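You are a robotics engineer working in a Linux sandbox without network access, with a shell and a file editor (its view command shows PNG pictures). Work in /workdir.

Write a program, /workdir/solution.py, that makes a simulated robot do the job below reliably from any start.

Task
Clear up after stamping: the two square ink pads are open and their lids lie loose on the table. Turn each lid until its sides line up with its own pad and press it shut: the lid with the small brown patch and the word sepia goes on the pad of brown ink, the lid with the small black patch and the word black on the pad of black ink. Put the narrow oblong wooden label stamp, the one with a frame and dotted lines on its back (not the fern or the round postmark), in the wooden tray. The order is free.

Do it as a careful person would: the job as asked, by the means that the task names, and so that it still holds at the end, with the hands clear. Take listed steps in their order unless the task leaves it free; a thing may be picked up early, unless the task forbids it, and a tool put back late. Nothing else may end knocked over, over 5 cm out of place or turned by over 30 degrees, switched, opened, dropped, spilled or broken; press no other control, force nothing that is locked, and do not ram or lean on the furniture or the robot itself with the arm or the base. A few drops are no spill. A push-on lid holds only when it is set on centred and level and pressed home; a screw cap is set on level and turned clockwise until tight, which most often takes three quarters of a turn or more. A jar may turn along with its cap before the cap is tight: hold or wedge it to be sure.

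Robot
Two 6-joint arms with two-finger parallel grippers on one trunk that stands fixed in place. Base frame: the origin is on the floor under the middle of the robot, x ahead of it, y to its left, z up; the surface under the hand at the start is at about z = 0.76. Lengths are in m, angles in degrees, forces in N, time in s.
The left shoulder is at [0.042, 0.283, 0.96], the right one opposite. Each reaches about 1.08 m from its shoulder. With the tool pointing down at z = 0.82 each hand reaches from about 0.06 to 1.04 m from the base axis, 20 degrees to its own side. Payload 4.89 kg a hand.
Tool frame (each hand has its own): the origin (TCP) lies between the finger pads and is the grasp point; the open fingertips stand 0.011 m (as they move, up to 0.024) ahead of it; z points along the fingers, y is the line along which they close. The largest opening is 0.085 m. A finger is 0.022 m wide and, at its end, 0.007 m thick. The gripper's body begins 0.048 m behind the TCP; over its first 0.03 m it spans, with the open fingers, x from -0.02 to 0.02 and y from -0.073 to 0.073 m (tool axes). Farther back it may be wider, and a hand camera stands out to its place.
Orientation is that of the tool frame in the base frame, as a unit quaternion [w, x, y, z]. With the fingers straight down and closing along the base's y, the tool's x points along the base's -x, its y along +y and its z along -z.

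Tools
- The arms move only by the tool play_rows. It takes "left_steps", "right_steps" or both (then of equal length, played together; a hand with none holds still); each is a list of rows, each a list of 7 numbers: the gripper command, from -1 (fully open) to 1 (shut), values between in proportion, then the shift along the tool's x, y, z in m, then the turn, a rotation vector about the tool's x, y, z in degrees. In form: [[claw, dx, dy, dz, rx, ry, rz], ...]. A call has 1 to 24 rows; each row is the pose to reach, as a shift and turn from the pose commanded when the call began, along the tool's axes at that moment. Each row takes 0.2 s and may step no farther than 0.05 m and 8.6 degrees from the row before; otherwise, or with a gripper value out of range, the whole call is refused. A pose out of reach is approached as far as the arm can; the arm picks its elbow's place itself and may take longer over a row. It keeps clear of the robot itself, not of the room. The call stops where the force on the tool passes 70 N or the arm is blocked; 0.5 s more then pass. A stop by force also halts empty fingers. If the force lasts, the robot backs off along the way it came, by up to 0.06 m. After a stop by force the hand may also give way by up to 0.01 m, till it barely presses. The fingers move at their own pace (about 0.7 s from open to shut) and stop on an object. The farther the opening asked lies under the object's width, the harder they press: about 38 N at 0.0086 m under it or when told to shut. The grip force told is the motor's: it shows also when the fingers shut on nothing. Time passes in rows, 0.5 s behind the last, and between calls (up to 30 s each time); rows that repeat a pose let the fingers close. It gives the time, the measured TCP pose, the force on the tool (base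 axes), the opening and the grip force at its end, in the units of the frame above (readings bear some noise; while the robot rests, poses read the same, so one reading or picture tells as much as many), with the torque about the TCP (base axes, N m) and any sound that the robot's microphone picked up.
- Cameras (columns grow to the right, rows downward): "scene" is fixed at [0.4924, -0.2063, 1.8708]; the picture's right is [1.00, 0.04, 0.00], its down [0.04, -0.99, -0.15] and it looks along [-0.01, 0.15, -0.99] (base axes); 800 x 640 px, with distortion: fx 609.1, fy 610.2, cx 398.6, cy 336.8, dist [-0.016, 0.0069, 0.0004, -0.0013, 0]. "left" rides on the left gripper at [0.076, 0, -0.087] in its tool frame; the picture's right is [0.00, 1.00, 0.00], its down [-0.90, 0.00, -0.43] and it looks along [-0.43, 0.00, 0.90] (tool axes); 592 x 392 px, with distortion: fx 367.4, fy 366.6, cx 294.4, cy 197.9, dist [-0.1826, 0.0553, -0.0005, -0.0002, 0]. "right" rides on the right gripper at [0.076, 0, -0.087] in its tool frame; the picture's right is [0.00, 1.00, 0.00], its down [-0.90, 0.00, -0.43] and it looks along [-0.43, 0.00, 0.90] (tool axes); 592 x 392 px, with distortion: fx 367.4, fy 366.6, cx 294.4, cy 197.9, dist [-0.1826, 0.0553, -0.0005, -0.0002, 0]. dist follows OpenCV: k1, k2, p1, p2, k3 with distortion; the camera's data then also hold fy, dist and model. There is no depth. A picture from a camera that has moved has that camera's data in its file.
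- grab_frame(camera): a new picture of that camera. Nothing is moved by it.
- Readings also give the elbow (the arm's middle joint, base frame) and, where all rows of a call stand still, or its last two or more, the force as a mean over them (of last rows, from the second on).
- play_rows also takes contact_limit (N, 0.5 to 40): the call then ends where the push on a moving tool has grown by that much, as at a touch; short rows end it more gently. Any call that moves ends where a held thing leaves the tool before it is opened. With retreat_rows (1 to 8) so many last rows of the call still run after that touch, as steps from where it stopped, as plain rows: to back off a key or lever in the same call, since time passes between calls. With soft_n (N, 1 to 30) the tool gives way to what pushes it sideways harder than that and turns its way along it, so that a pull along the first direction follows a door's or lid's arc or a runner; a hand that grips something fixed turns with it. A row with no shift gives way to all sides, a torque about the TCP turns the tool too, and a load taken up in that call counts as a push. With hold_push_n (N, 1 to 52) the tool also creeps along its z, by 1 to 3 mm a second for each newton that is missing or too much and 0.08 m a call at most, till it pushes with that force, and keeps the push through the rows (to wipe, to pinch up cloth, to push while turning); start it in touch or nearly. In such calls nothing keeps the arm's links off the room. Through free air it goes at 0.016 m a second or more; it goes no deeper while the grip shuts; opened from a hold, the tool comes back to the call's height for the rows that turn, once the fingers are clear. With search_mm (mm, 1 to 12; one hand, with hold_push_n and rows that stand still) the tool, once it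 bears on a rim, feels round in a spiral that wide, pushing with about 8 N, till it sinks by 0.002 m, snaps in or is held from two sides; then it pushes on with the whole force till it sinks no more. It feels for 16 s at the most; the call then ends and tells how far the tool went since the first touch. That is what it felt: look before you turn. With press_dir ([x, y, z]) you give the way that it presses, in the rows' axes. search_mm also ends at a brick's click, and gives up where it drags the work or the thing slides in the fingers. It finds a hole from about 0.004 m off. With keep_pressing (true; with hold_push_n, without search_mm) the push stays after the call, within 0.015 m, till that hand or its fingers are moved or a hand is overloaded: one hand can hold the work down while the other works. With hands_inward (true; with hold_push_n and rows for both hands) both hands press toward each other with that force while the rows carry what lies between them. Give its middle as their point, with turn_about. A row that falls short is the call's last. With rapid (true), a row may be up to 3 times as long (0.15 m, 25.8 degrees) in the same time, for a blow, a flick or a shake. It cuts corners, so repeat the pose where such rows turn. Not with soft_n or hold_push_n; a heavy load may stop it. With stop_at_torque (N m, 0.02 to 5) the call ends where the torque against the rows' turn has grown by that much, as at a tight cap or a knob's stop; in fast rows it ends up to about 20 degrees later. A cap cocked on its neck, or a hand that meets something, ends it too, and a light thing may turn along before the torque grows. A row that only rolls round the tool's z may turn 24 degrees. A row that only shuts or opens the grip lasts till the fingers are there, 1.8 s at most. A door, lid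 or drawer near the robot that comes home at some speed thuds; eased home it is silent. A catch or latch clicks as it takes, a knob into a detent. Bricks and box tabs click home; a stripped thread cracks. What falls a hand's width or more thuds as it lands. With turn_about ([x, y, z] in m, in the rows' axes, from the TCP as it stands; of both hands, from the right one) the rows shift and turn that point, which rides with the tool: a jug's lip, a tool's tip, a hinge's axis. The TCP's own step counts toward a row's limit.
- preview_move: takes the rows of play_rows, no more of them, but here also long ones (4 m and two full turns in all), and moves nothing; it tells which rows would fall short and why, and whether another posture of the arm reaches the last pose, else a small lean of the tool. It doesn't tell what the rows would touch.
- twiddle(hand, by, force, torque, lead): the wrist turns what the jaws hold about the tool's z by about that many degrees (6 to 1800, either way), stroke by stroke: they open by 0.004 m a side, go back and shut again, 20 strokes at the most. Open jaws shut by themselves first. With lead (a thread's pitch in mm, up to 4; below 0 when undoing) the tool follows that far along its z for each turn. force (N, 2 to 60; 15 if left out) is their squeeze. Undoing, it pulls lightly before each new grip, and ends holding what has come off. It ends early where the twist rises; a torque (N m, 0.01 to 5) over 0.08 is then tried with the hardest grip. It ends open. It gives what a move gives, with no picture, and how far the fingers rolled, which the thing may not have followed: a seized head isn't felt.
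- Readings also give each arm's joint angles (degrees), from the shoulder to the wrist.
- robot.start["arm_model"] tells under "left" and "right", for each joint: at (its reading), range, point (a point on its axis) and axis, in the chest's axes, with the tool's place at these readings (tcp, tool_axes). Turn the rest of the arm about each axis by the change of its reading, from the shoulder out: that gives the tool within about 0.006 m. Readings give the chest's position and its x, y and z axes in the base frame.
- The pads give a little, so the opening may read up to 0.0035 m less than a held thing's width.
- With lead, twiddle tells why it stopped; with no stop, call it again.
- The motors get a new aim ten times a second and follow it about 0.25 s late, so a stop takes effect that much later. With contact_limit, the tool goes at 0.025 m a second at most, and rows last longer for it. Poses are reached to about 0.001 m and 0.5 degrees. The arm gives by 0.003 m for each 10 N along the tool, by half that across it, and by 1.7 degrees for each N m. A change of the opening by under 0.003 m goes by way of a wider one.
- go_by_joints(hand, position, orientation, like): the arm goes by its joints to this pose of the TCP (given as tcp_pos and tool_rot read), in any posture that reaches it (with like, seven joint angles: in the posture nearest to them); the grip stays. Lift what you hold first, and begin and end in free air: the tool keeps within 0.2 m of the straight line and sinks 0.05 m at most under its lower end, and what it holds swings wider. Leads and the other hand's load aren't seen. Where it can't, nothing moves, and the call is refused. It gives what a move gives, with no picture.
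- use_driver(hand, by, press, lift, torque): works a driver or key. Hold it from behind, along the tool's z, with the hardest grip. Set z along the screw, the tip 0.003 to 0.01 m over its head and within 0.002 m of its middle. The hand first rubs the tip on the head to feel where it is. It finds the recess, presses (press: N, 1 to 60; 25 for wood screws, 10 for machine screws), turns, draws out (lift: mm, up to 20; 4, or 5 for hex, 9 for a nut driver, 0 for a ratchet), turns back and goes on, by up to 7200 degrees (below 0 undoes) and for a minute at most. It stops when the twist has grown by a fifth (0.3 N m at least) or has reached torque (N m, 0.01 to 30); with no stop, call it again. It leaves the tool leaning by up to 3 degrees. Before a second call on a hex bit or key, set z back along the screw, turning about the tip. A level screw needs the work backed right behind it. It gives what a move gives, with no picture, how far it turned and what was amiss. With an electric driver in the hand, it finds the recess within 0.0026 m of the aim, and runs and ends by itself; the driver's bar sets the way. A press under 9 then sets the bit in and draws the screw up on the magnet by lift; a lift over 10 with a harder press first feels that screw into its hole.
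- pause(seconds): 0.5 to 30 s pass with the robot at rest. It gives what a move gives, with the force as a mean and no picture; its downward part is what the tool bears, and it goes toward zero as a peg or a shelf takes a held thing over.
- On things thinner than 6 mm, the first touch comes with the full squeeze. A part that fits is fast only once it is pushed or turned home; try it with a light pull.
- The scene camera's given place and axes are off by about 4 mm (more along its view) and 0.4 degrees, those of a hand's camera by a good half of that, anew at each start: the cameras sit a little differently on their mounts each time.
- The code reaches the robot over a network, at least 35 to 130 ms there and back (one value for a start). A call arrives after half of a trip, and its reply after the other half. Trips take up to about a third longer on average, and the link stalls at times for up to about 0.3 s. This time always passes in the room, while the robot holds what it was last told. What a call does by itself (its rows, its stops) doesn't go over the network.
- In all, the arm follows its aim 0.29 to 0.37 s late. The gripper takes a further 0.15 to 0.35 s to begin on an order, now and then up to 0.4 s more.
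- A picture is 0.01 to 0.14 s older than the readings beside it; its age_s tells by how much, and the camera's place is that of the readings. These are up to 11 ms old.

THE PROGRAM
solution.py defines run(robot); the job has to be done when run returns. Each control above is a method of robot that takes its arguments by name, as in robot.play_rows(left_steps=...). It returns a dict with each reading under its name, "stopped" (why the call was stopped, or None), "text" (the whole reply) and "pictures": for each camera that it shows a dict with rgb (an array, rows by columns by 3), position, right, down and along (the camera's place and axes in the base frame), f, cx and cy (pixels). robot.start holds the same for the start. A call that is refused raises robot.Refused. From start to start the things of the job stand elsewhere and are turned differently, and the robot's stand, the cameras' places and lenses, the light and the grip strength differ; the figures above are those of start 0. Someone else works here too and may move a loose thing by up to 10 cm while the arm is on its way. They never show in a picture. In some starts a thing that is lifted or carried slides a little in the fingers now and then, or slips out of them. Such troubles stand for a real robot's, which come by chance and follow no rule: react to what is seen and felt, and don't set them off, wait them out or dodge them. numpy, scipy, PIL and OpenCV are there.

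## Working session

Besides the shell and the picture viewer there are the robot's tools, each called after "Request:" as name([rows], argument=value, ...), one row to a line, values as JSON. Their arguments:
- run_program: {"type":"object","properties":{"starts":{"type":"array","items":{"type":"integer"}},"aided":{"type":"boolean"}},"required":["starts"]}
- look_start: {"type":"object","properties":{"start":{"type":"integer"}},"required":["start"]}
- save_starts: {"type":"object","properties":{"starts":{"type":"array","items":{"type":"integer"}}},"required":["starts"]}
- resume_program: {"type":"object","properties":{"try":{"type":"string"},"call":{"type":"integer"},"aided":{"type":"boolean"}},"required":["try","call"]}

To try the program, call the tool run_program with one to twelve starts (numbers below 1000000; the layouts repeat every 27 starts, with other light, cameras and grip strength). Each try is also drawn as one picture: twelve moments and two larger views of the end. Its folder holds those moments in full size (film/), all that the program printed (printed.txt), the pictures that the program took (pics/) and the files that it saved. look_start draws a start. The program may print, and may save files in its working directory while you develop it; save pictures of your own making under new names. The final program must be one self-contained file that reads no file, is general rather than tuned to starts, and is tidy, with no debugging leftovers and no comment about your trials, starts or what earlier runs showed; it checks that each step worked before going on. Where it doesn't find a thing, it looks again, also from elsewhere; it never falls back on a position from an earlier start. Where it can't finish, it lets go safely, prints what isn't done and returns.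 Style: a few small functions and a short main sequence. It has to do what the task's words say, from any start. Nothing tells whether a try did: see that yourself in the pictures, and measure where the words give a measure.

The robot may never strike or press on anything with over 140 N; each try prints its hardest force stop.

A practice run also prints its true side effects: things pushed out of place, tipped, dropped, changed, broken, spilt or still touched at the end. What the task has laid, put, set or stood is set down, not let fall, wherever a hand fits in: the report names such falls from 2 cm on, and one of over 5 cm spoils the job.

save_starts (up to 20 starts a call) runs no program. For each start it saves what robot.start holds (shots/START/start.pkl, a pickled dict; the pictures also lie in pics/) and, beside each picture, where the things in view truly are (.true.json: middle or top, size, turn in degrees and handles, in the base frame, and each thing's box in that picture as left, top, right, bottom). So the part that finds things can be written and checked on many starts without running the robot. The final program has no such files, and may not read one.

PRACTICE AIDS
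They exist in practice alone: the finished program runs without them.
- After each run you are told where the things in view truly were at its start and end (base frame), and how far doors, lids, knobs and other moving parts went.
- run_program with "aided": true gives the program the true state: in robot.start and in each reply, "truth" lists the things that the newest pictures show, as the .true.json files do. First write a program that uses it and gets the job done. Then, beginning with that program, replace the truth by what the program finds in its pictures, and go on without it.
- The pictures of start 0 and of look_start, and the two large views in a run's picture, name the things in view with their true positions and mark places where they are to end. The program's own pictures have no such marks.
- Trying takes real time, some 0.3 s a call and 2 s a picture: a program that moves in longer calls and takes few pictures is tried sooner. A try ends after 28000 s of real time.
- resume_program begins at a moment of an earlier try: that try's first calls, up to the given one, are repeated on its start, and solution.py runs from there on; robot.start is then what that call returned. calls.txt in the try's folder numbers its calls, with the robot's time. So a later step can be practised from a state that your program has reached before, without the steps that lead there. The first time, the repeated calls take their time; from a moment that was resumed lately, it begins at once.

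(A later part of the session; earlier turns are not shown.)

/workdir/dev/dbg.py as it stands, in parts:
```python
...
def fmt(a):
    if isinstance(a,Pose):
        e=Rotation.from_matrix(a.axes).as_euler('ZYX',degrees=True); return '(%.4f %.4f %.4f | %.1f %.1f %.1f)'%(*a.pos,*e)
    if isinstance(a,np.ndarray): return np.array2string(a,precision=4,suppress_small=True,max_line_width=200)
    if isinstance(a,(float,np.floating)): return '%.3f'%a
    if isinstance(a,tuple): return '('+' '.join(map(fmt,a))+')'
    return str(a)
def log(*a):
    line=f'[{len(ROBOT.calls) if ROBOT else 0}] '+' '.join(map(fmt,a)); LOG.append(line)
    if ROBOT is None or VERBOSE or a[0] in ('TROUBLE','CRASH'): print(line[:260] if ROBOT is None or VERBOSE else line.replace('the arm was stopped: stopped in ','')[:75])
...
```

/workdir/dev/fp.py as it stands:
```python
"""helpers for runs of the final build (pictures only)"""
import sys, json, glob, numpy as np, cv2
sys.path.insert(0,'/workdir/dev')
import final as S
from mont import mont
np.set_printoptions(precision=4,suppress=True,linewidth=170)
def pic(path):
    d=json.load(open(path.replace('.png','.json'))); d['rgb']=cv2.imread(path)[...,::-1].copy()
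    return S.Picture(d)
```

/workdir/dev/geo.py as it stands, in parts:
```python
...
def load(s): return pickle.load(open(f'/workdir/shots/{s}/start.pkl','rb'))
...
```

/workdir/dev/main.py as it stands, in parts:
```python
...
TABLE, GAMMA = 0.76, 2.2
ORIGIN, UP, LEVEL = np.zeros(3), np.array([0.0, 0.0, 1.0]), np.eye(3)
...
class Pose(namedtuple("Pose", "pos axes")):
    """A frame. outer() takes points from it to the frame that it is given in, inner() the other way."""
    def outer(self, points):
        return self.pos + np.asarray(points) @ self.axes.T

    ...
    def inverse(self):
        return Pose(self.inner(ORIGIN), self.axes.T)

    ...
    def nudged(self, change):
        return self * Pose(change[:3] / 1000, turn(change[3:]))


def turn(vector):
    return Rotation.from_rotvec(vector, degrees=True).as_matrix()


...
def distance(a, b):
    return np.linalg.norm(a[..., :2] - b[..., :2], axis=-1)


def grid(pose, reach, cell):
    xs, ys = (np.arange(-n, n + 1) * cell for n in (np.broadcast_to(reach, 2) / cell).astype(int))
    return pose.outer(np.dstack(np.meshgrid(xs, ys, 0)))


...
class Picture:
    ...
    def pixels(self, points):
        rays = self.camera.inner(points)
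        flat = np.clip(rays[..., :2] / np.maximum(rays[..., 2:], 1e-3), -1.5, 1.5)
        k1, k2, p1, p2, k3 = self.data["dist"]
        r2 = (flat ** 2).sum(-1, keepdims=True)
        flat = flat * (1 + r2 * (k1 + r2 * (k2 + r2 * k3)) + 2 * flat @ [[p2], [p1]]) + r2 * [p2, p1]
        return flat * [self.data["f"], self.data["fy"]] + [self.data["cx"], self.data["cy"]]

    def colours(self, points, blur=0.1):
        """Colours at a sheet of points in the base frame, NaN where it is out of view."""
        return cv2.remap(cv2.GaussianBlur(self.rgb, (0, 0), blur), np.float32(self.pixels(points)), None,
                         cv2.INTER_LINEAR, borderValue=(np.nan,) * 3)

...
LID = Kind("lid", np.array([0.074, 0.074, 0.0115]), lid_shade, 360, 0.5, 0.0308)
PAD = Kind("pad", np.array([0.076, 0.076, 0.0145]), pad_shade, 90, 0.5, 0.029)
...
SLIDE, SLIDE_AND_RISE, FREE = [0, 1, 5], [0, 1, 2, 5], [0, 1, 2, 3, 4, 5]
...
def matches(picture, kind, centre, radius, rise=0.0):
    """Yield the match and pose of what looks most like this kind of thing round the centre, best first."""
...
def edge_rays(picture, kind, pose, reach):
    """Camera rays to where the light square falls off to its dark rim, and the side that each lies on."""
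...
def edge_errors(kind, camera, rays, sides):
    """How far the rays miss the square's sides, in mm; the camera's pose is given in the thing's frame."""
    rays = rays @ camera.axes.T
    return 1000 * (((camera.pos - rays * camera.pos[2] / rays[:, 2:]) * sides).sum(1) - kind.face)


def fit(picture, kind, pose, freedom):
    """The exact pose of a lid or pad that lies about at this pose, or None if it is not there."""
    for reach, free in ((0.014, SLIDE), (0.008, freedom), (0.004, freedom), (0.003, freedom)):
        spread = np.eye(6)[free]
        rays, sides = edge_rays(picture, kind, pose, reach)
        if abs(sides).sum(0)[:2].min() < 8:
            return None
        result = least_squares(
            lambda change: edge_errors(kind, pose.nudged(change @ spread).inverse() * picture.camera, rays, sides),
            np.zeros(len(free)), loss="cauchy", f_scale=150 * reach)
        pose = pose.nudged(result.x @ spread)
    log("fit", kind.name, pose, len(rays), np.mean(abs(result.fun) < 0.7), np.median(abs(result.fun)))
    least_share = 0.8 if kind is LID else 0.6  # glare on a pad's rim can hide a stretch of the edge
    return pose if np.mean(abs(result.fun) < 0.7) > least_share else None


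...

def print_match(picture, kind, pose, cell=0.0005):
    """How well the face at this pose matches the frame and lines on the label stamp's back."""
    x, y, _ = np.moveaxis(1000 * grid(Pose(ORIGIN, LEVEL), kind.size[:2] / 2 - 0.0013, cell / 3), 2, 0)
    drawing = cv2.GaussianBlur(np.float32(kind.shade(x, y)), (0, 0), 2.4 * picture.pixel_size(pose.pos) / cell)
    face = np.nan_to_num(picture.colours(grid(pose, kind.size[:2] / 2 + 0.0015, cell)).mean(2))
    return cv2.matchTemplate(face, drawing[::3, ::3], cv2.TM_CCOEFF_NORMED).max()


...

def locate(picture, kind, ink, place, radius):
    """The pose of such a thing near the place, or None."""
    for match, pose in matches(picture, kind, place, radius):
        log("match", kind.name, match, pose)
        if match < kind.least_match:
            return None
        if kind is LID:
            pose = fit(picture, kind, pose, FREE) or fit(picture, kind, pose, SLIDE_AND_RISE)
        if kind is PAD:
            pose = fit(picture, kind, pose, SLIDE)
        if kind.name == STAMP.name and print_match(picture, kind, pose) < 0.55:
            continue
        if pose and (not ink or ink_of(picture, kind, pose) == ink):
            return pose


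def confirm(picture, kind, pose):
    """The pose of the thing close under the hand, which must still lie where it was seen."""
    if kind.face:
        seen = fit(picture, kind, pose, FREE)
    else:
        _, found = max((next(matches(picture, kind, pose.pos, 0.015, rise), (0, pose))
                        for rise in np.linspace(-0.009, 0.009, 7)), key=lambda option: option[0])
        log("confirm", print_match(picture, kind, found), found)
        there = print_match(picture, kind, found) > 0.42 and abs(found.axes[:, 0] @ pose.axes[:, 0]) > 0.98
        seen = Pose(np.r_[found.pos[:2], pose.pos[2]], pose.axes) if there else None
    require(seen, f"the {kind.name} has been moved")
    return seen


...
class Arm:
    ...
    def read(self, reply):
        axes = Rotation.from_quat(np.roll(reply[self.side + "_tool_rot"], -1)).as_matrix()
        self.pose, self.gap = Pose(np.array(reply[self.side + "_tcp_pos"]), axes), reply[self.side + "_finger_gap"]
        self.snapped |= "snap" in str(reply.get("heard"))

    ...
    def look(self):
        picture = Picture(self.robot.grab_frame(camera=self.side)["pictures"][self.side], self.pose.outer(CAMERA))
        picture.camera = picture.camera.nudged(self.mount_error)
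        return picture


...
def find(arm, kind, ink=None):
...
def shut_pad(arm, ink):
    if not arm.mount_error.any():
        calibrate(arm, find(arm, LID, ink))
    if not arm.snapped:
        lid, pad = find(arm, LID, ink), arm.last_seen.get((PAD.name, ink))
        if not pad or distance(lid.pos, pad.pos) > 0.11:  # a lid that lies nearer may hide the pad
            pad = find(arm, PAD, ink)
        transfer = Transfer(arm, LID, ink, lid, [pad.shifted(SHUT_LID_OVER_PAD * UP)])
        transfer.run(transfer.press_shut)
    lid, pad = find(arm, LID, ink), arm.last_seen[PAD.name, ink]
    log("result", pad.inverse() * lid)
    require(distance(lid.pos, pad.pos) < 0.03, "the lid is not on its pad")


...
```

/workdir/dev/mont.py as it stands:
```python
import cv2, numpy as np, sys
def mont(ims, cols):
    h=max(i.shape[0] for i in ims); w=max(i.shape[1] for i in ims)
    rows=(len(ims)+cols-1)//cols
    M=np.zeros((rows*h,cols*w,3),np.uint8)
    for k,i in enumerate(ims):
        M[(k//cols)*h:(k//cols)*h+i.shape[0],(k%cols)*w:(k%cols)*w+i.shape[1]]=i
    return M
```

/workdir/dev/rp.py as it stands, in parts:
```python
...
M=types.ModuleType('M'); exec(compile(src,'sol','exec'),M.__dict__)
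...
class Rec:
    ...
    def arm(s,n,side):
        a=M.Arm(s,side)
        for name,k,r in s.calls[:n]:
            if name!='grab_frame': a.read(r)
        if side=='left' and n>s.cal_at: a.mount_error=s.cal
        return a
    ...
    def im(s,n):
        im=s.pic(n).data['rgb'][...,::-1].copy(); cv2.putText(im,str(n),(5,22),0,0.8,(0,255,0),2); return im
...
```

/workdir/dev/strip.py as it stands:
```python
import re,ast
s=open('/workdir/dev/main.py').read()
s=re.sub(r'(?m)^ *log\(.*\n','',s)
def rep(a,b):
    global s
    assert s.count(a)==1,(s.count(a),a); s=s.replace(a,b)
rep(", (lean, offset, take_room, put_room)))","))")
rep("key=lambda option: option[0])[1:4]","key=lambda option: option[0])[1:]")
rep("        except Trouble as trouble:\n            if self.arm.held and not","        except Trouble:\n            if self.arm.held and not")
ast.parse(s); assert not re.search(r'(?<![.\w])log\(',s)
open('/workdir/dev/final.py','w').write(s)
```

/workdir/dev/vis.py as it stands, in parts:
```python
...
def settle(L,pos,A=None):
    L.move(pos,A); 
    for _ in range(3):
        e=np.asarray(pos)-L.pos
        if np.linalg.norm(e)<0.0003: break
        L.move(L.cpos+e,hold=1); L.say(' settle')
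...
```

View /workdir/dev/m0.png

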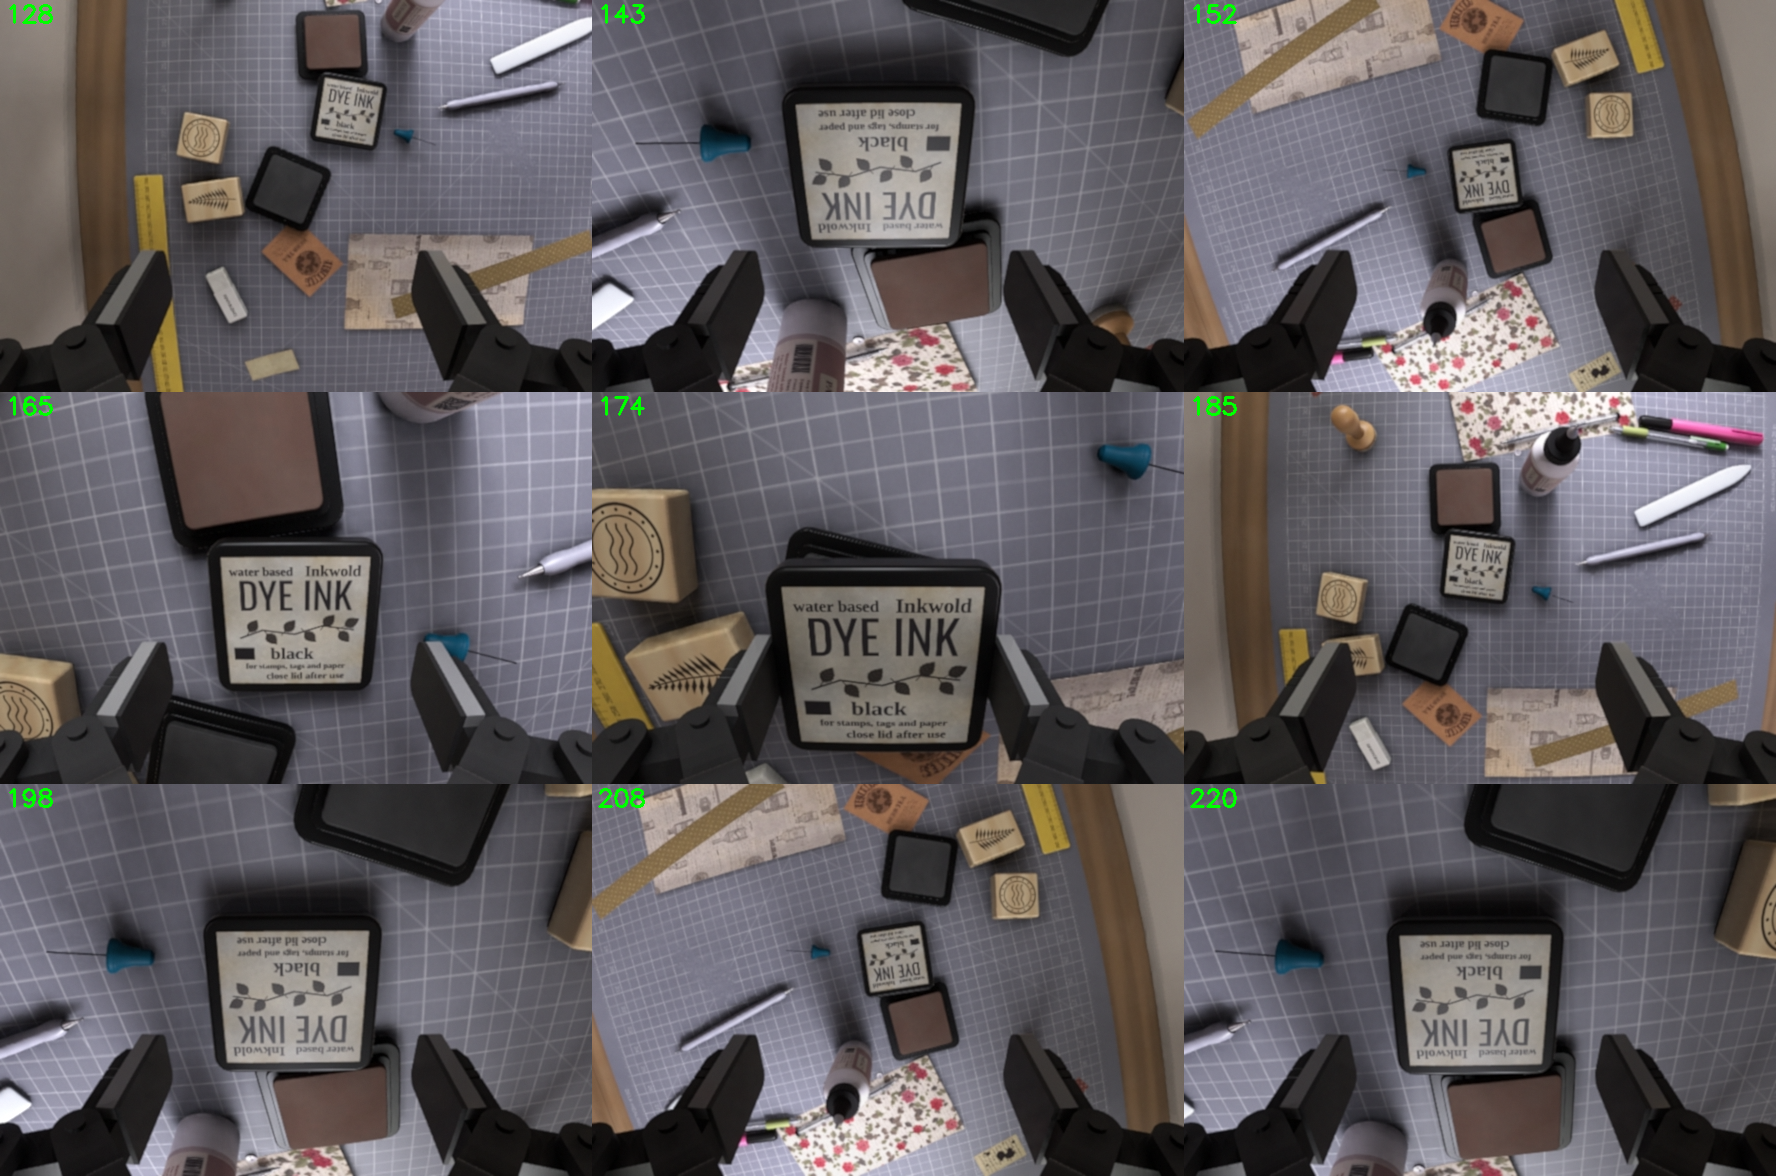

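```bash
cd /workdir/dev; python strip.py; cat > t44.py <<'EOF'
from fp import *
import pickle
R=[r for r in pickle.load(open('lidcases.pkl','rb')) if r[3] is not None and r[1]>0.5]
out=[];last=None
for r in R:
    if r[0]!=last: p=pic(r[0]); last=r[0]
    around=np.nanmedian(p.colours(S.grid(S.Pose(r[3],S.LEVEL),0.15,0.003)),axis=(0,1))
    face=r[5][28:73,28:73].astype(float).mean(2)
    out.append((r[4][0][1]/r[4][1][1],r[4][1][1]/around[1],r[3][2],face.std()/face.mean(),np.median(abs(face-cv2.GaussianBlur(face,(0,0),3)))/face.mean()))
o=np.array(out); lid=o[:,0]<0.8
for name,k,b in (('bright',1,np.arange(0.2,2.6,0.05)),('z',2,np.arange(0.72,0.82,0.002)),('texture',4,np.arange(0,0.3,0.005))):
  for tag,sel in (('lid',lid),('pad',~lid)):
    h,e=np.histogram(o[sel,k],b); print(name,tag,' '.join(f'{x:.3f}:{n}' for x,n in zip(e,h) if n))
EOF
python t44.py; grep "^\[10[02]\]" ../runs/025_start2/log.txt
```

```text
bright lid 0.600:1 1.100:3 1.150:19 1.200:54 1.250:127 1.300:126 1.350:155 1.400:104 1.450:81 1.500:79 1.550:49 1.600:32 1.650:15 1.700:2
bright pad 0.450:15 0.500:51 0.550:48 0.600:50 0.650:147 0.700:67 0.750:6 0.900:1 1.300:1 1.700:1
z lid 0.756:2 0.764:7 0.766:24 0.768:42 0.770:100 0.772:130 0.774:128 0.776:93 0.778:83 0.780:88 0.782:79 0.784:34 0.786:17 0.788:7 0.790:7 0.792:4 0.794:2
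z pad 0.738:7 0.740:18 0.742:23 0.744:68 0.746:75 0.748:87 0.750:51 0.752:38 0.754:11 0.756:7 0.758:1 0.768:3 0.770:3 0.774:2 0.776:1 0.782:1 0.794:1
texture lid 0.005:1 0.050:1 0.055:3 0.060:5 0.065:20 0.070:37 0.075:54 0.080:55 0.085:86 0.090:86 0.095:97 0.100:94 0.105:70 0.110:59 0.115:41 0.120:42 0.125:41 0.130:21 0.135:14 0.140:4 0.145:9 0.150:4 0.160:2 0.165:1
texture pad 0.000:41 0.005:333 0.010:13 0.075:1 0.080:1 0.090:1 0.095:1 0.100:1 0.110:1 0.115:1 0.130:1 0.155:1 0.195:1
[100] match lid 0.620 (0.8492 0.1397 0.7715 | 78.0 0.0 0.0)
[100] fit lid (0.8530 0.1433 0.7512 | 81.7 -0.3 0.8) 96 0.948 0.084
[100] ink lid True False 0.986 0.770
[102] match lid 0.629 (0.7938 0.0915 0.7715 | 6.0 0.0 0.0)
[102] fit lid (0.7946 0.0940 0.7857 | 10.9 -11.2 -6.5) 96 1.000 0.058
[102] ink lid False False 0.992 0.220
[102] match lid 0.570 (0.8511 0.1396 0.7715 | 84.0 0.0 0.0)
[102] fit lid (0.8504 0.1404 0.7518 | 81.4 1.7 -1.8) 96 1.000 0.057
[102] ink lid True False 0.986 0.770
```

```bash
cd /workdir/dev; cp main.py main_025.py; python - <<'EOF'
s=open('main.py').read()
def rep(a,b):
    global s
    assert s.count(a)==1,(s.count(a),a); s=s.replace(a,b)
i=s.index('def fit('); j=s.index('def print_match')
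print(s[i:j]); print(s[s.index('def locate'):s.index('def confirm')])
new='''def settle(picture, kind, pose, stages):
    """Draw the pose onto the square's edges, stage by stage. Return how far the edges miss it, and the pose."""
    for reach, free in stages:
        spread = np.eye(6)[free]
        rays, sides = edge_rays(picture, kind, pose, reach)
        if abs(sides).sum(0)[:2].min() < 8:
            return np.ones(1), pose
        result = least_squares(
            lambda change: edge_errors(kind, pose.nudged(change @ spread).inverse() * picture.camera, rays, sides),
            np.zeros(len(free)), loss="cauchy", f_scale=150 * reach)
        pose = pose.nudged(result.x @ spread)
    return np.minimum(abs(result.fun), 1), pose


def fit(picture, kind, pose, freedom):
    """The exact pose of a lid or pad that lies about at this pose, or None if it is not there."""
    wide, narrow = [(0.014, SLIDE), (0.008, freedom)], [(0.004, freedom), (0.003, freedom)]
    misses, pose = min((settle(picture, kind, pose, stages) for stages in (wide + narrow, narrow)),
                       key=lambda option: option[0].mean())
    log("fit", kind.name, pose, len(misses), np.mean(misses < 0.7), np.median(misses))
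    least_share = 0.8 if kind is LID else 0.6  # glare on a pad's rim can hide a stretch of the edge
    return pose if np.mean(misses < 0.7) > least_share else None


def ink_of(picture, kind, pose):
    """The ink on a pad's cushion or a lid's patch, or None if this is no such thing."""
    def colour(x, y, reach):
        return np.median(picture.colours(grid(Pose(pose.outer([x, y, 0]), pose.axes), reach, 0.0005)), axis=(0, 1))

    middle = colour(0, 0, 0.02)
    red, green, _ = middle / np.nanmedian(picture.colours(grid(pose, 0.15, 0.003)), axis=(0, 1))
    log("ink", kind.name, red / green, green)
    if kind is PAD and green < 0.95:  # a cushion is darker than its surroundings, a label lighter
        return "brown" if red > 1.1 * green else "black"
    if kind is LID and green > 0.95:  # glare adds light, but leaves the hue of what the patch absorbs alone
        red, green, _ = 1 - (colour(-0.0126, 0.022, 0.002) / middle) ** GAMMA
        log("ink patch", red / green, green)
        if green > 0.38:
            return "brown" if red < 0.955 * green else "black"


'''
s=s[:i]+new+s[j:]
rep('''    """How well the face at this pose matches the frame and lines on the label stamp's back."""''','''    """How well the face at this pose matches what is printed on this kind of thing."""''')
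rep('''            pose = fit(picture, kind, pose, FREE) or fit(picture, kind, pose, SLIDE_AND_RISE)
''','''            pose = fit(picture, kind, pose, FREE) or fit(picture, kind, pose, SLIDE_AND_RISE)
            pose = pose and max((pose * Pose(ORIGIN, turn(yaw * UP)) for yaw in range(0, 360, 90)),
                                key=lambda turned: print_match(picture, kind, turned))
''')
rep('''        if not pad or distance(lid.pos, pad.pos) > 0.11:  # a lid that lies nearer may hide the pad
            pad = find(arm, PAD, ink)
''','''        if pad and distance(lid.pos, pad.pos) < 0.11:  # a lid that lies so near may hide the pad
            pad = arm.last_seen[PAD.name, ink] = locate(arm.look(), PAD, ink, pad.pos, 0.12) or pad
        else:
            pad = find(arm, PAD, ink)
''')
open('main.py','w').write(s)
EOF
cat > t45.py <<'EOF'
from rp import *
import glob, time, types
O=types.ModuleType('O'); exec(open('main_025.py').read(),O.__dict__); O.log=M.log=lambda *a:None
def P(v): return M.Pose(np.array(v[:3]),M.Rotation.from_euler('ZYX',v[3:],degrees=True).as_matrix())
R=Rec('025_start2')
for n,g in ((143,(0.8060,0.1074,0.7797,-99.1,-4.0,1.7)),(198,(0.8143,0.1038,0.7810,-97.2,-7.4,0.2)),(220,(0.8203,0.1020,0.7789,-96.1,-4.7,1.7))):
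    print(n,M.fmt(M.fit(R.pic(n),M.LID,P(g),M.FREE)))
for n in (100,102): print(n,M.fmt(M.locate(R.pic(n),M.LID,'black',np.array([0.83,0.12,0]),0.25)),M.fmt(M.locate(R.pic(n),M.PAD,'black',np.array([0.85,0.14,0]),0.12)))
rng=np.random.default_rng(0); res={}; T=[0,0]
for d in sorted(glob.glob('/workdir/runs/02[145]_*'))[::2]:
    R=Rec(d.split('/')[-1])
    for m in re.finditer(r'\[(\d+)\] fit lid \((\S+) (\S+) (\S+) \| (\S+) (\S+) (\S+)\) \d+ (\S+) (\S+)',R.log):
        if float(m[8])<0.95 or float(m[9])>0.06: continue
        p=R.pic(int(m[1]))
        if p.camera.pos[2]>1.0: continue
        true=P([float(m[k]) for k in range(2,8)])
        for size in (1,2.5,5):
            g=true.nudged(rng.normal(size=6)*size*np.array([1,1,0.7,0.8,0.8,0.8]))
            for k,(tag,mod) in enumerate((('old',O),('new',M))):
                t=time.time(); f=mod.fit(p,mod.LID,mod.Pose(*g),mod.FREE); T[k]+=time.time()-t
                r='none' if not f else 'ok' if np.linalg.norm(f.pos-true.pos)<0.0008 and (f.axes[:,2]@true.axes[:,2])>0.9997 else 'wrong'
                res[size,tag,r]=res.get((size,tag,r),0)+1
print(sorted(res.items()),T)
EOF
python t45.py
```

```text
def fit(picture, kind, pose, freedom):
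    """The exact pose of a lid or pad that lies about at this pose, or None if it is not there."""
    for reach, free in ((0.014, SLIDE), (0.008, freedom), (0.004, freedom), (0.003, freedom)):
        spread = np.eye(6)[free]
        rays, sides = edge_rays(picture, kind, pose, reach)
        if abs(sides).sum(0)[:2].min() < 8:
            return None
        result = least_squares(
            lambda change: edge_errors(kind, pose.nudged(change @ spread).inverse() * picture.camera, rays, sides),
            np.zeros(len(free)), loss="cauchy", f_scale=150 * reach)
        pose = pose.nudged(result.x @ spread)
    log("fit", kind.name, pose, len(rays), np.mean(abs(result.fun) < 0.7), np.median(abs(result.fun)))
    least_share = 0.8 if kind is LID else 0.6  # glare on a pad's rim can hide a stretch of the edge
    return pose if np.mean(abs(result.fun) < 0.7) > least_share else None


def ink_of(picture, kind, pose):
    """The ink on a pad's cushion or a lid's patch, or None if this is no such thing."""
    def colour(x, y, reach):
        return np.median(picture.colours(grid(Pose(pose.outer([x, y, 0]), pose.axes), reach, 0.0005)), axis=(0, 1))

    if kind is PAD:  # the cushion against its surroundings
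        red, green, _ = colour(0, 0, 0.02) / np.nanmedian(picture.colours(grid(pose, 0.15, 0.003)), axis=(0, 1))
        inked, brown = green > 0, red > 1.1 * green
    else:  # the light that the patch takes away from the label, whose hue glare does not change
        red, green, _ = 1 - (colour(-0.0126, 0.022, 0.002) / colour(0, 0, 0.02)) ** GAMMA
        inked, brown = green > 0.38, red < 0.955 * green
    log('ink', kind.name, inked, brown, round(red / green, 3), round(green, 2))
    return ("brown" if brown else "black") if inked else None



def locate(picture, kind, ink, place, radius):
    """The pose of such a thing near the place, or None."""
    for match, pose in matches(picture, kind, place, radius):
        log("match", kind.name, match, pose)
        if match < kind.least_match:
            return None
        if kind is LID:
            pose = fit(picture, kind, pose, FREE) or fit(picture, kind, pose, SLIDE_AND_RISE)
        if kind is PAD:
            pose = fit(picture, kind, pose, SLIDE)
        if kind.name == STAMP.name and print_match(picture, kind, pose) < 0.55:
            continue
        if pose and (not ink or ink_of(picture, kind, pose) == ink):
            return pose



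143 (0.8047 0.1078 0.7788 | -98.5 -7.2 10.8)
198 (0.8141 0.1033 0.7780 | -97.0 -7.5 0.0)
220 None
100 (0.7944 0.0939 0.7857 | -80.4 -6.7 11.8) (0.8507 0.1399 0.7745 | 81.6 0.0 0.0)
102 (0.7946 0.0940 0.7857 | -80.3 -6.4 11.3) (0.8508 0.1399 0.7745 | 81.6 0.0 0.0)
[((1, 'new', 'ok'), 105), ((1, 'old', 'ok'), 105), ((2.5, 'new', 'ok'), 105), ((2.5, 'old', 'ok'), 105), ((5, 'new', 'ok'), 104), ((5, 'new', 'wrong'), 1), ((5, 'old', 'ok'), 104), ((5, 'old', 'wrong'), 1)] [30.49713397026062, 52.819129943847656]
```

```bash
cd /workdir/dev; cat > t46.py <<'EOF'
from rp import *
M.log=lambda *a:None
def P(v): return M.Pose(np.array(v[:3]),M.Rotation.from_euler('ZYX',v[3:],degrees=True).as_matrix())
R=Rec('025_start2'); ims=[]
for n,g in ((143,(0.8060,0.1074,0.7797,-99.1,-4.0,1.7)),(198,(0.8143,0.1038,0.7810,-97.2,-7.4,0.2)),(220,(0.8203,0.1020,0.7789,-96.1,-4.7,1.7))):
    p=R.pic(n)
    for name,st in (('narrow',[(0.004,M.FREE),(0.003,M.FREE)]),('wide',[(0.014,M.SLIDE),(0.008,M.FREE),(0.004,M.FREE),(0.003,M.FREE)]),('rise',[(0.004,M.SLIDE_AND_RISE),(0.003,M.SLIDE_AND_RISE)]),('wide rise',[(0.014,M.SLIDE),(0.008,M.SLIDE_AND_RISE),(0.004,M.SLIDE_AND_RISE),(0.003,M.SLIDE_AND_RISE)])):
        mis,pose=M.settle(p,M.LID,P(g),st); print(n,name,M.fmt(pose),mis.mean().round(3),np.mean(mis<0.7).round(2),np.median(mis).round(3))
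        if name=='narrow':
            rays,sides=M.edge_rays(p,M.LID,pose,0.003); im=cv2.resize(R.im(n),None,fx=2.6,fy=2.6,interpolation=cv2.INTER_CUBIC)
            for u in p.pixels(p.camera.outer(rays)): cv2.circle(im,(int(u[0]*2.6+0.8),int(u[1]*2.6+0.8)),1,(0,0,255),-1)
            ims.append(im[200:800,480:1060])
cv2.imwrite('m0.png',mont(ims,3))
EOF
python t46.py
```

```text
143 narrow (0.8047 0.1078 0.7788 | -98.5 -7.2 10.8) 0.346 0.83 0.25
143 wide (0.8047 0.1078 0.7788 | -98.5 -7.3 10.8) 0.346 0.83 0.248
143 rise (0.8058 0.1073 0.7769 | -98.8 -4.0 1.7) 0.084 1.0 0.072
143 wide rise (0.8058 0.1073 0.7769 | -98.8 -4.0 1.7) 0.084 1.0 0.074
198 narrow (0.8141 0.1033 0.7780 | -97.0 -7.5 0.0) 0.039 1.0 0.034
198 wide (0.8129 0.1040 0.7806 | -96.6 -10.2 11.3) 0.331 0.84 0.257
198 rise (0.8141 0.1033 0.7780 | -97.0 -7.4 0.2) 0.04 1.0 0.036
198 wide rise (0.8141 0.1033 0.7780 | -97.0 -7.4 0.2) 0.04 1.0 0.035
220 narrow (0.8191 0.1026 0.7790 | -95.1 -11.2 10.6) 0.346 0.76 0.139
220 wide (0.8191 0.1026 0.7790 | -95.1 -11.2 10.6) 0.346 0.76 0.139
220 rise (0.8201 0.1023 0.7767 | -95.8 -4.7 1.7) 0.066 1.0 0.047
220 wide rise (0.8201 0.1023 0.7767 | -95.8 -4.7 1.7) 0.067 1.0 0.046
```

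View /workdir/dev/m0.png

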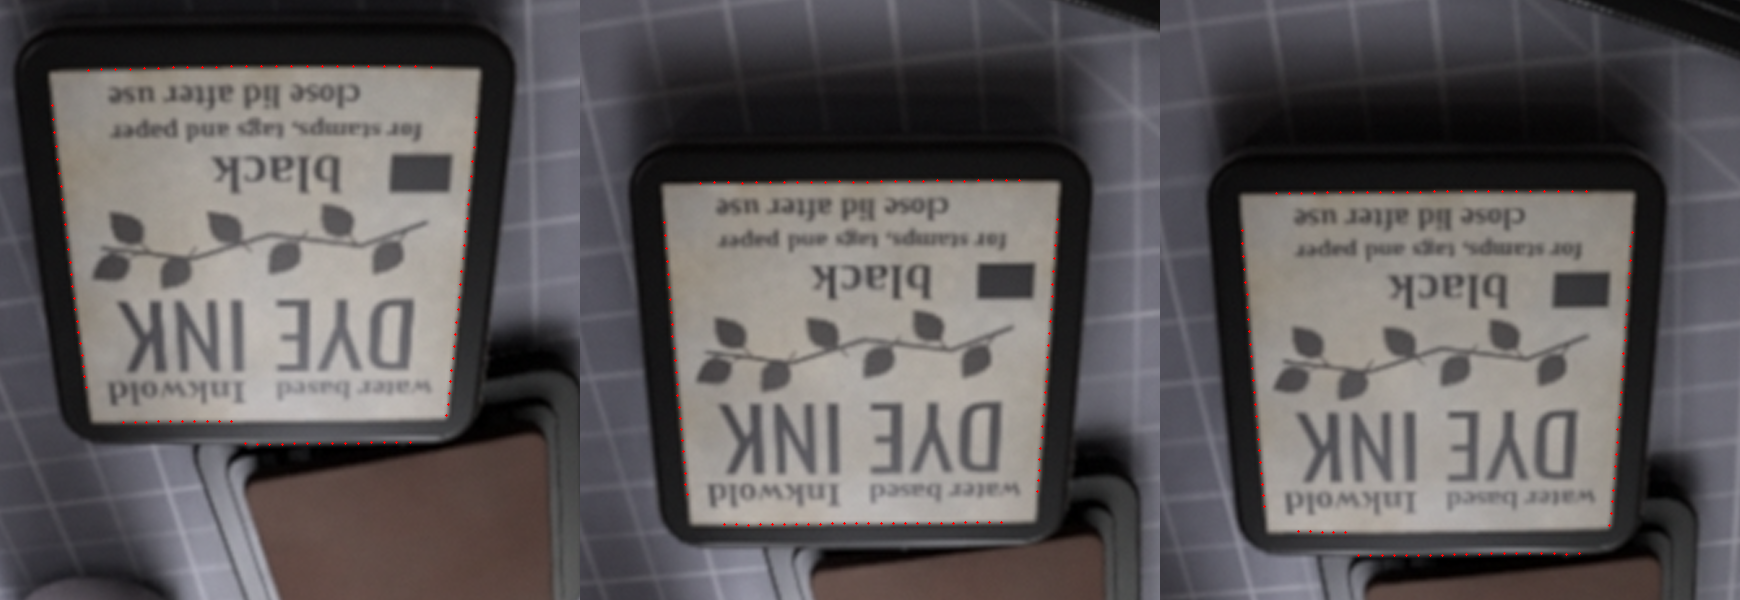

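```bash
cd /workdir/dev; python - <<'EOF'
s=open('main.py').read()
def rep(a,b):
    global s
    assert s.count(a)==1,(s.count(a),a); s=s.replace(a,b)
rep('''    wide, narrow = [(0.014, SLIDE), (0.008, freedom)], [(0.004, freedom), (0.003, freedom)]
    misses, pose = min((settle(picture, kind, pose, stages) for stages in (wide + narrow, narrow)),
                       key=lambda option: option[0].mean())
''','''    untilted = SLIDE_AND_RISE if freedom is FREE else freedom
    bold, wary = [(0.014, SLIDE), (0.008, freedom), (0.004, freedom)], [(0.006, untilted), (0.004, untilted)]
    misses, pose = min((settle(picture, kind, pose, stages + [(0.003, freedom)]) for stages in (bold, wary)),
                       key=lambda option: option[0].mean())
''')
rep("pose = fit(picture, kind, pose, FREE) or fit(picture, kind, pose, SLIDE_AND_RISE)","pose = fit(picture, kind, pose, FREE)")
open('main.py','w').write(s)
EOF
python t45.py; python strip.py
cat > t47.py <<'EOF'
from fp import *
import pickle
R=[r for r in pickle.load(open('lidcases.pkl','rb')) if r[1]>0.48]
res={}; ims=[]; last=None
for r in R[::2]:
    if r[0]!=last: p=pic(r[0]); last=r[0]
    if r[3] is None: was='nofit'
    else:
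        ab=1-(r[4][0]/r[4][1])**2.2; was='pad' if ab[1]<0.38 else 'brown' if ab[0]<0.955*ab[1] else 'black'
    lid=S.locate(p,S.LID,None,r[2],0.012); now=lid and S.ink_of(p,S.LID,lid)
    pad=S.locate(p,S.PAD,None,r[2],0.012); nowp=pad and S.ink_of(p,S.PAD,pad)
    key=(was,now,nowp); res[key]=res.get(key,0)+1
    if not (was==now and not nowp or was=='pad' and not now and nowp or was=='nofit' and not now and not nowp):
        im=np.nan_to_num(p.colours(S.grid(S.Pose(r[2],S.LEVEL),0.06,0.0009)))[::-1,:,::-1].astype(np.uint8).copy(); cv2.putText(im,' '.join(map(str,key)),(2,12),0,0.4,(0,255,255),1); ims.append(im)
print(res); cv2.imwrite('m0.png',mont(ims[:48],12))
EOF
timeout 400 python t47.py
```

```text
143 (0.8058 0.1072 0.7766 | -98.9 -4.6 1.0)
198 (0.8141 0.1033 0.7780 | -97.0 -7.5 0.0)
220 (0.8202 0.1023 0.7766 | -96.0 -5.0 0.7)
100 (0.7944 0.0939 0.7857 | -80.4 -6.7 11.8) (0.8507 0.1399 0.7745 | 81.6 0.0 0.0)
102 (0.7946 0.0940 0.7857 | -80.3 -6.4 11.3) (0.8508 0.1399 0.7745 | 81.6 0.0 0.0)
[((1, 'new', 'ok'), 105), ((1, 'old', 'ok'), 105), ((2.5, 'new', 'ok'), 105), ((2.5, 'old', 'ok'), 105), ((5, 'new', 'ok'), 104), ((5, 'new', 'wrong'), 1), ((5, 'old', 'ok'), 104), ((5, 'old', 'wrong'), 1)] [29.511425733566284, 55.254802227020264]
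```

```bash
cd /workdir/dev; sed -i 's/R\[::2\]/R[::5]/' t47.py; time timeout 560 python t47.py
```

```text
{('black', 'black', None): 84, ('nofit', None, None): 9, ('pad', None, 'brown'): 59, ('brown', 'brown', None): 79, ('pad', None, 'black'): 27, ('black', None, None): 2, ('pad', None, None): 2, ('brown', None, 'black'): 1}
real	3m52.307s
user	3m41.789s
sys	0m10.233s
```

View /workdir/dev/m0.png

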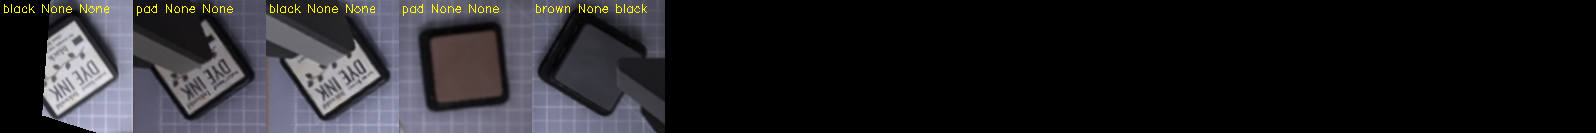

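```bash
cd /workdir/dev; cat > t48.py <<'EOF'
from fp import *
import pickle
F=[r for r in pickle.load(open('padcases.pkl','rb')) if r[1]>0.5]
v=np.array([r[4][0][1]/r[4][2][1] for r in F]); h,e=np.histogram(v[np.isfinite(v)],np.arange(0.3,1.5,0.02)); print(' '.join(f'{x:.2f}:{n}' for x,n in zip(e,h) if n))
print([(F[i][0][14:],v[i].round(2)) for i in np.argsort(-np.nan_to_num(v))[:5]])
R=[r for r in pickle.load(open('lidcases.pkl','rb')) if r[1]>0.48]
for r in R[::5]:
    if r[3] is not None and r[4][0][1]/r[4][1][1]>0.8 and r[4][1][0]>1.15*r[4][1][1]:
        p=pic(r[0]); m,pose=next(S.matches(p,S.PAD,r[2],0.012)); f=S.fit(p,S.PAD,pose,S.SLIDE)
        if m<0.5 or not f or not S.ink_of(p,S.PAD,f): print(r[0],m,pose.pos,r[2],f and f.pos,p.camera.pos,next(S.matches(p,S.PAD,r[2],0.05))[0])
EOF
python t48.py
```

```text
0.44:4 0.46:13 0.48:29 0.50:35 0.52:62 0.54:87 0.56:32 0.58:12 0.60:5 0.62:54 0.64:146 0.66:164 0.68:101 0.70:91 0.72:39 0.74:11 0.76:2
[('021_start125/pics/137_left.png', np.float32(0.78)), ('016_start105/pics/134_left.png', np.float32(0.76)), ('015_start74/pics/102_left.png', np.float32(0.76)), ('021_start125/pics/124_left.png', np.float32(0.75)), ('021_start131/pics/137_left.png', np.float32(0.75))]
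/workdir/runs/022_start134/pics/170_left.png 0.8971824645996094 [0.8895 0.1121 0.7745] [0.8914 0.1121 0.7715] None [0.7719 0.0863 1.2195] 0.8971902132034302
```

```bash
cd /workdir/dev; cat > t49.py <<'EOF'
from fp import *
import pickle
p=pic('/workdir/runs/022_start134/pics/170_left.png'); m,pose=next(S.matches(p,S.PAD,np.array([0.8914,0.1121,0]),0.012))
for st in ([(0.014,S.SLIDE),(0.008,S.SLIDE),(0.004,S.SLIDE),(0.003,S.SLIDE)],[(0.006,S.SLIDE),(0.004,S.SLIDE),(0.003,S.SLIDE)],[(0.006,S.SLIDE_AND_RISE),(0.004,S.SLIDE_AND_RISE),(0.003,S.SLIDE_AND_RISE)]):
    mis,f=S.settle(p,S.PAD,pose,st); print(f.pos,mis.mean(),np.mean(mis<0.7),np.median(mis.reshape(4,-1),axis=1))
# how the fixed-height fit fares on the pads as the program itself saw them
import re
for run in ('021','024','025'):
    v=[float(m[1]) for f in glob.glob(f'/workdir/runs/{run}_*/log.txt') for m in re.finditer(r'fit pad \(.*\) 96 (\S+) ',open(f).read())]
    print(run,np.sort(v).round(2)[:20],len(v))
EOF
python t49.py
```

```text
[0.8918 0.112  0.7745] 0.5483508593077951 0.5416666666666666 [0.2103 0.2805 1.     0.8057]
[0.8918 0.112  0.7745] 0.5480351113221612 0.5520833333333334 [0.2123 0.2837 1.     0.8026]
[0.889  0.1112 0.7832] 0.0796368716942253 1.0 [0.0435 0.0377 0.0712 0.0556]
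021 [1. 1. 1. 1. 1. 1. 1. 1. 1. 1. 1. 1. 1. 1. 1. 1. 1. 1. 1. 1.] 32
024 [1. 1. 1. 1. 1. 1. 1. 1. 1. 1.] 10
025 [0.98 1.   1.   1.   1.   1.   1.   1.   1.   1.   1.   1.   1.   1.   1.   1.   1.   1.  ] 18
```

```bash
cd /workdir/dev; cp main.py main_026.py; cat main.py dbg.py h4run.py > ../solution.py
```

```text
(no output)
```

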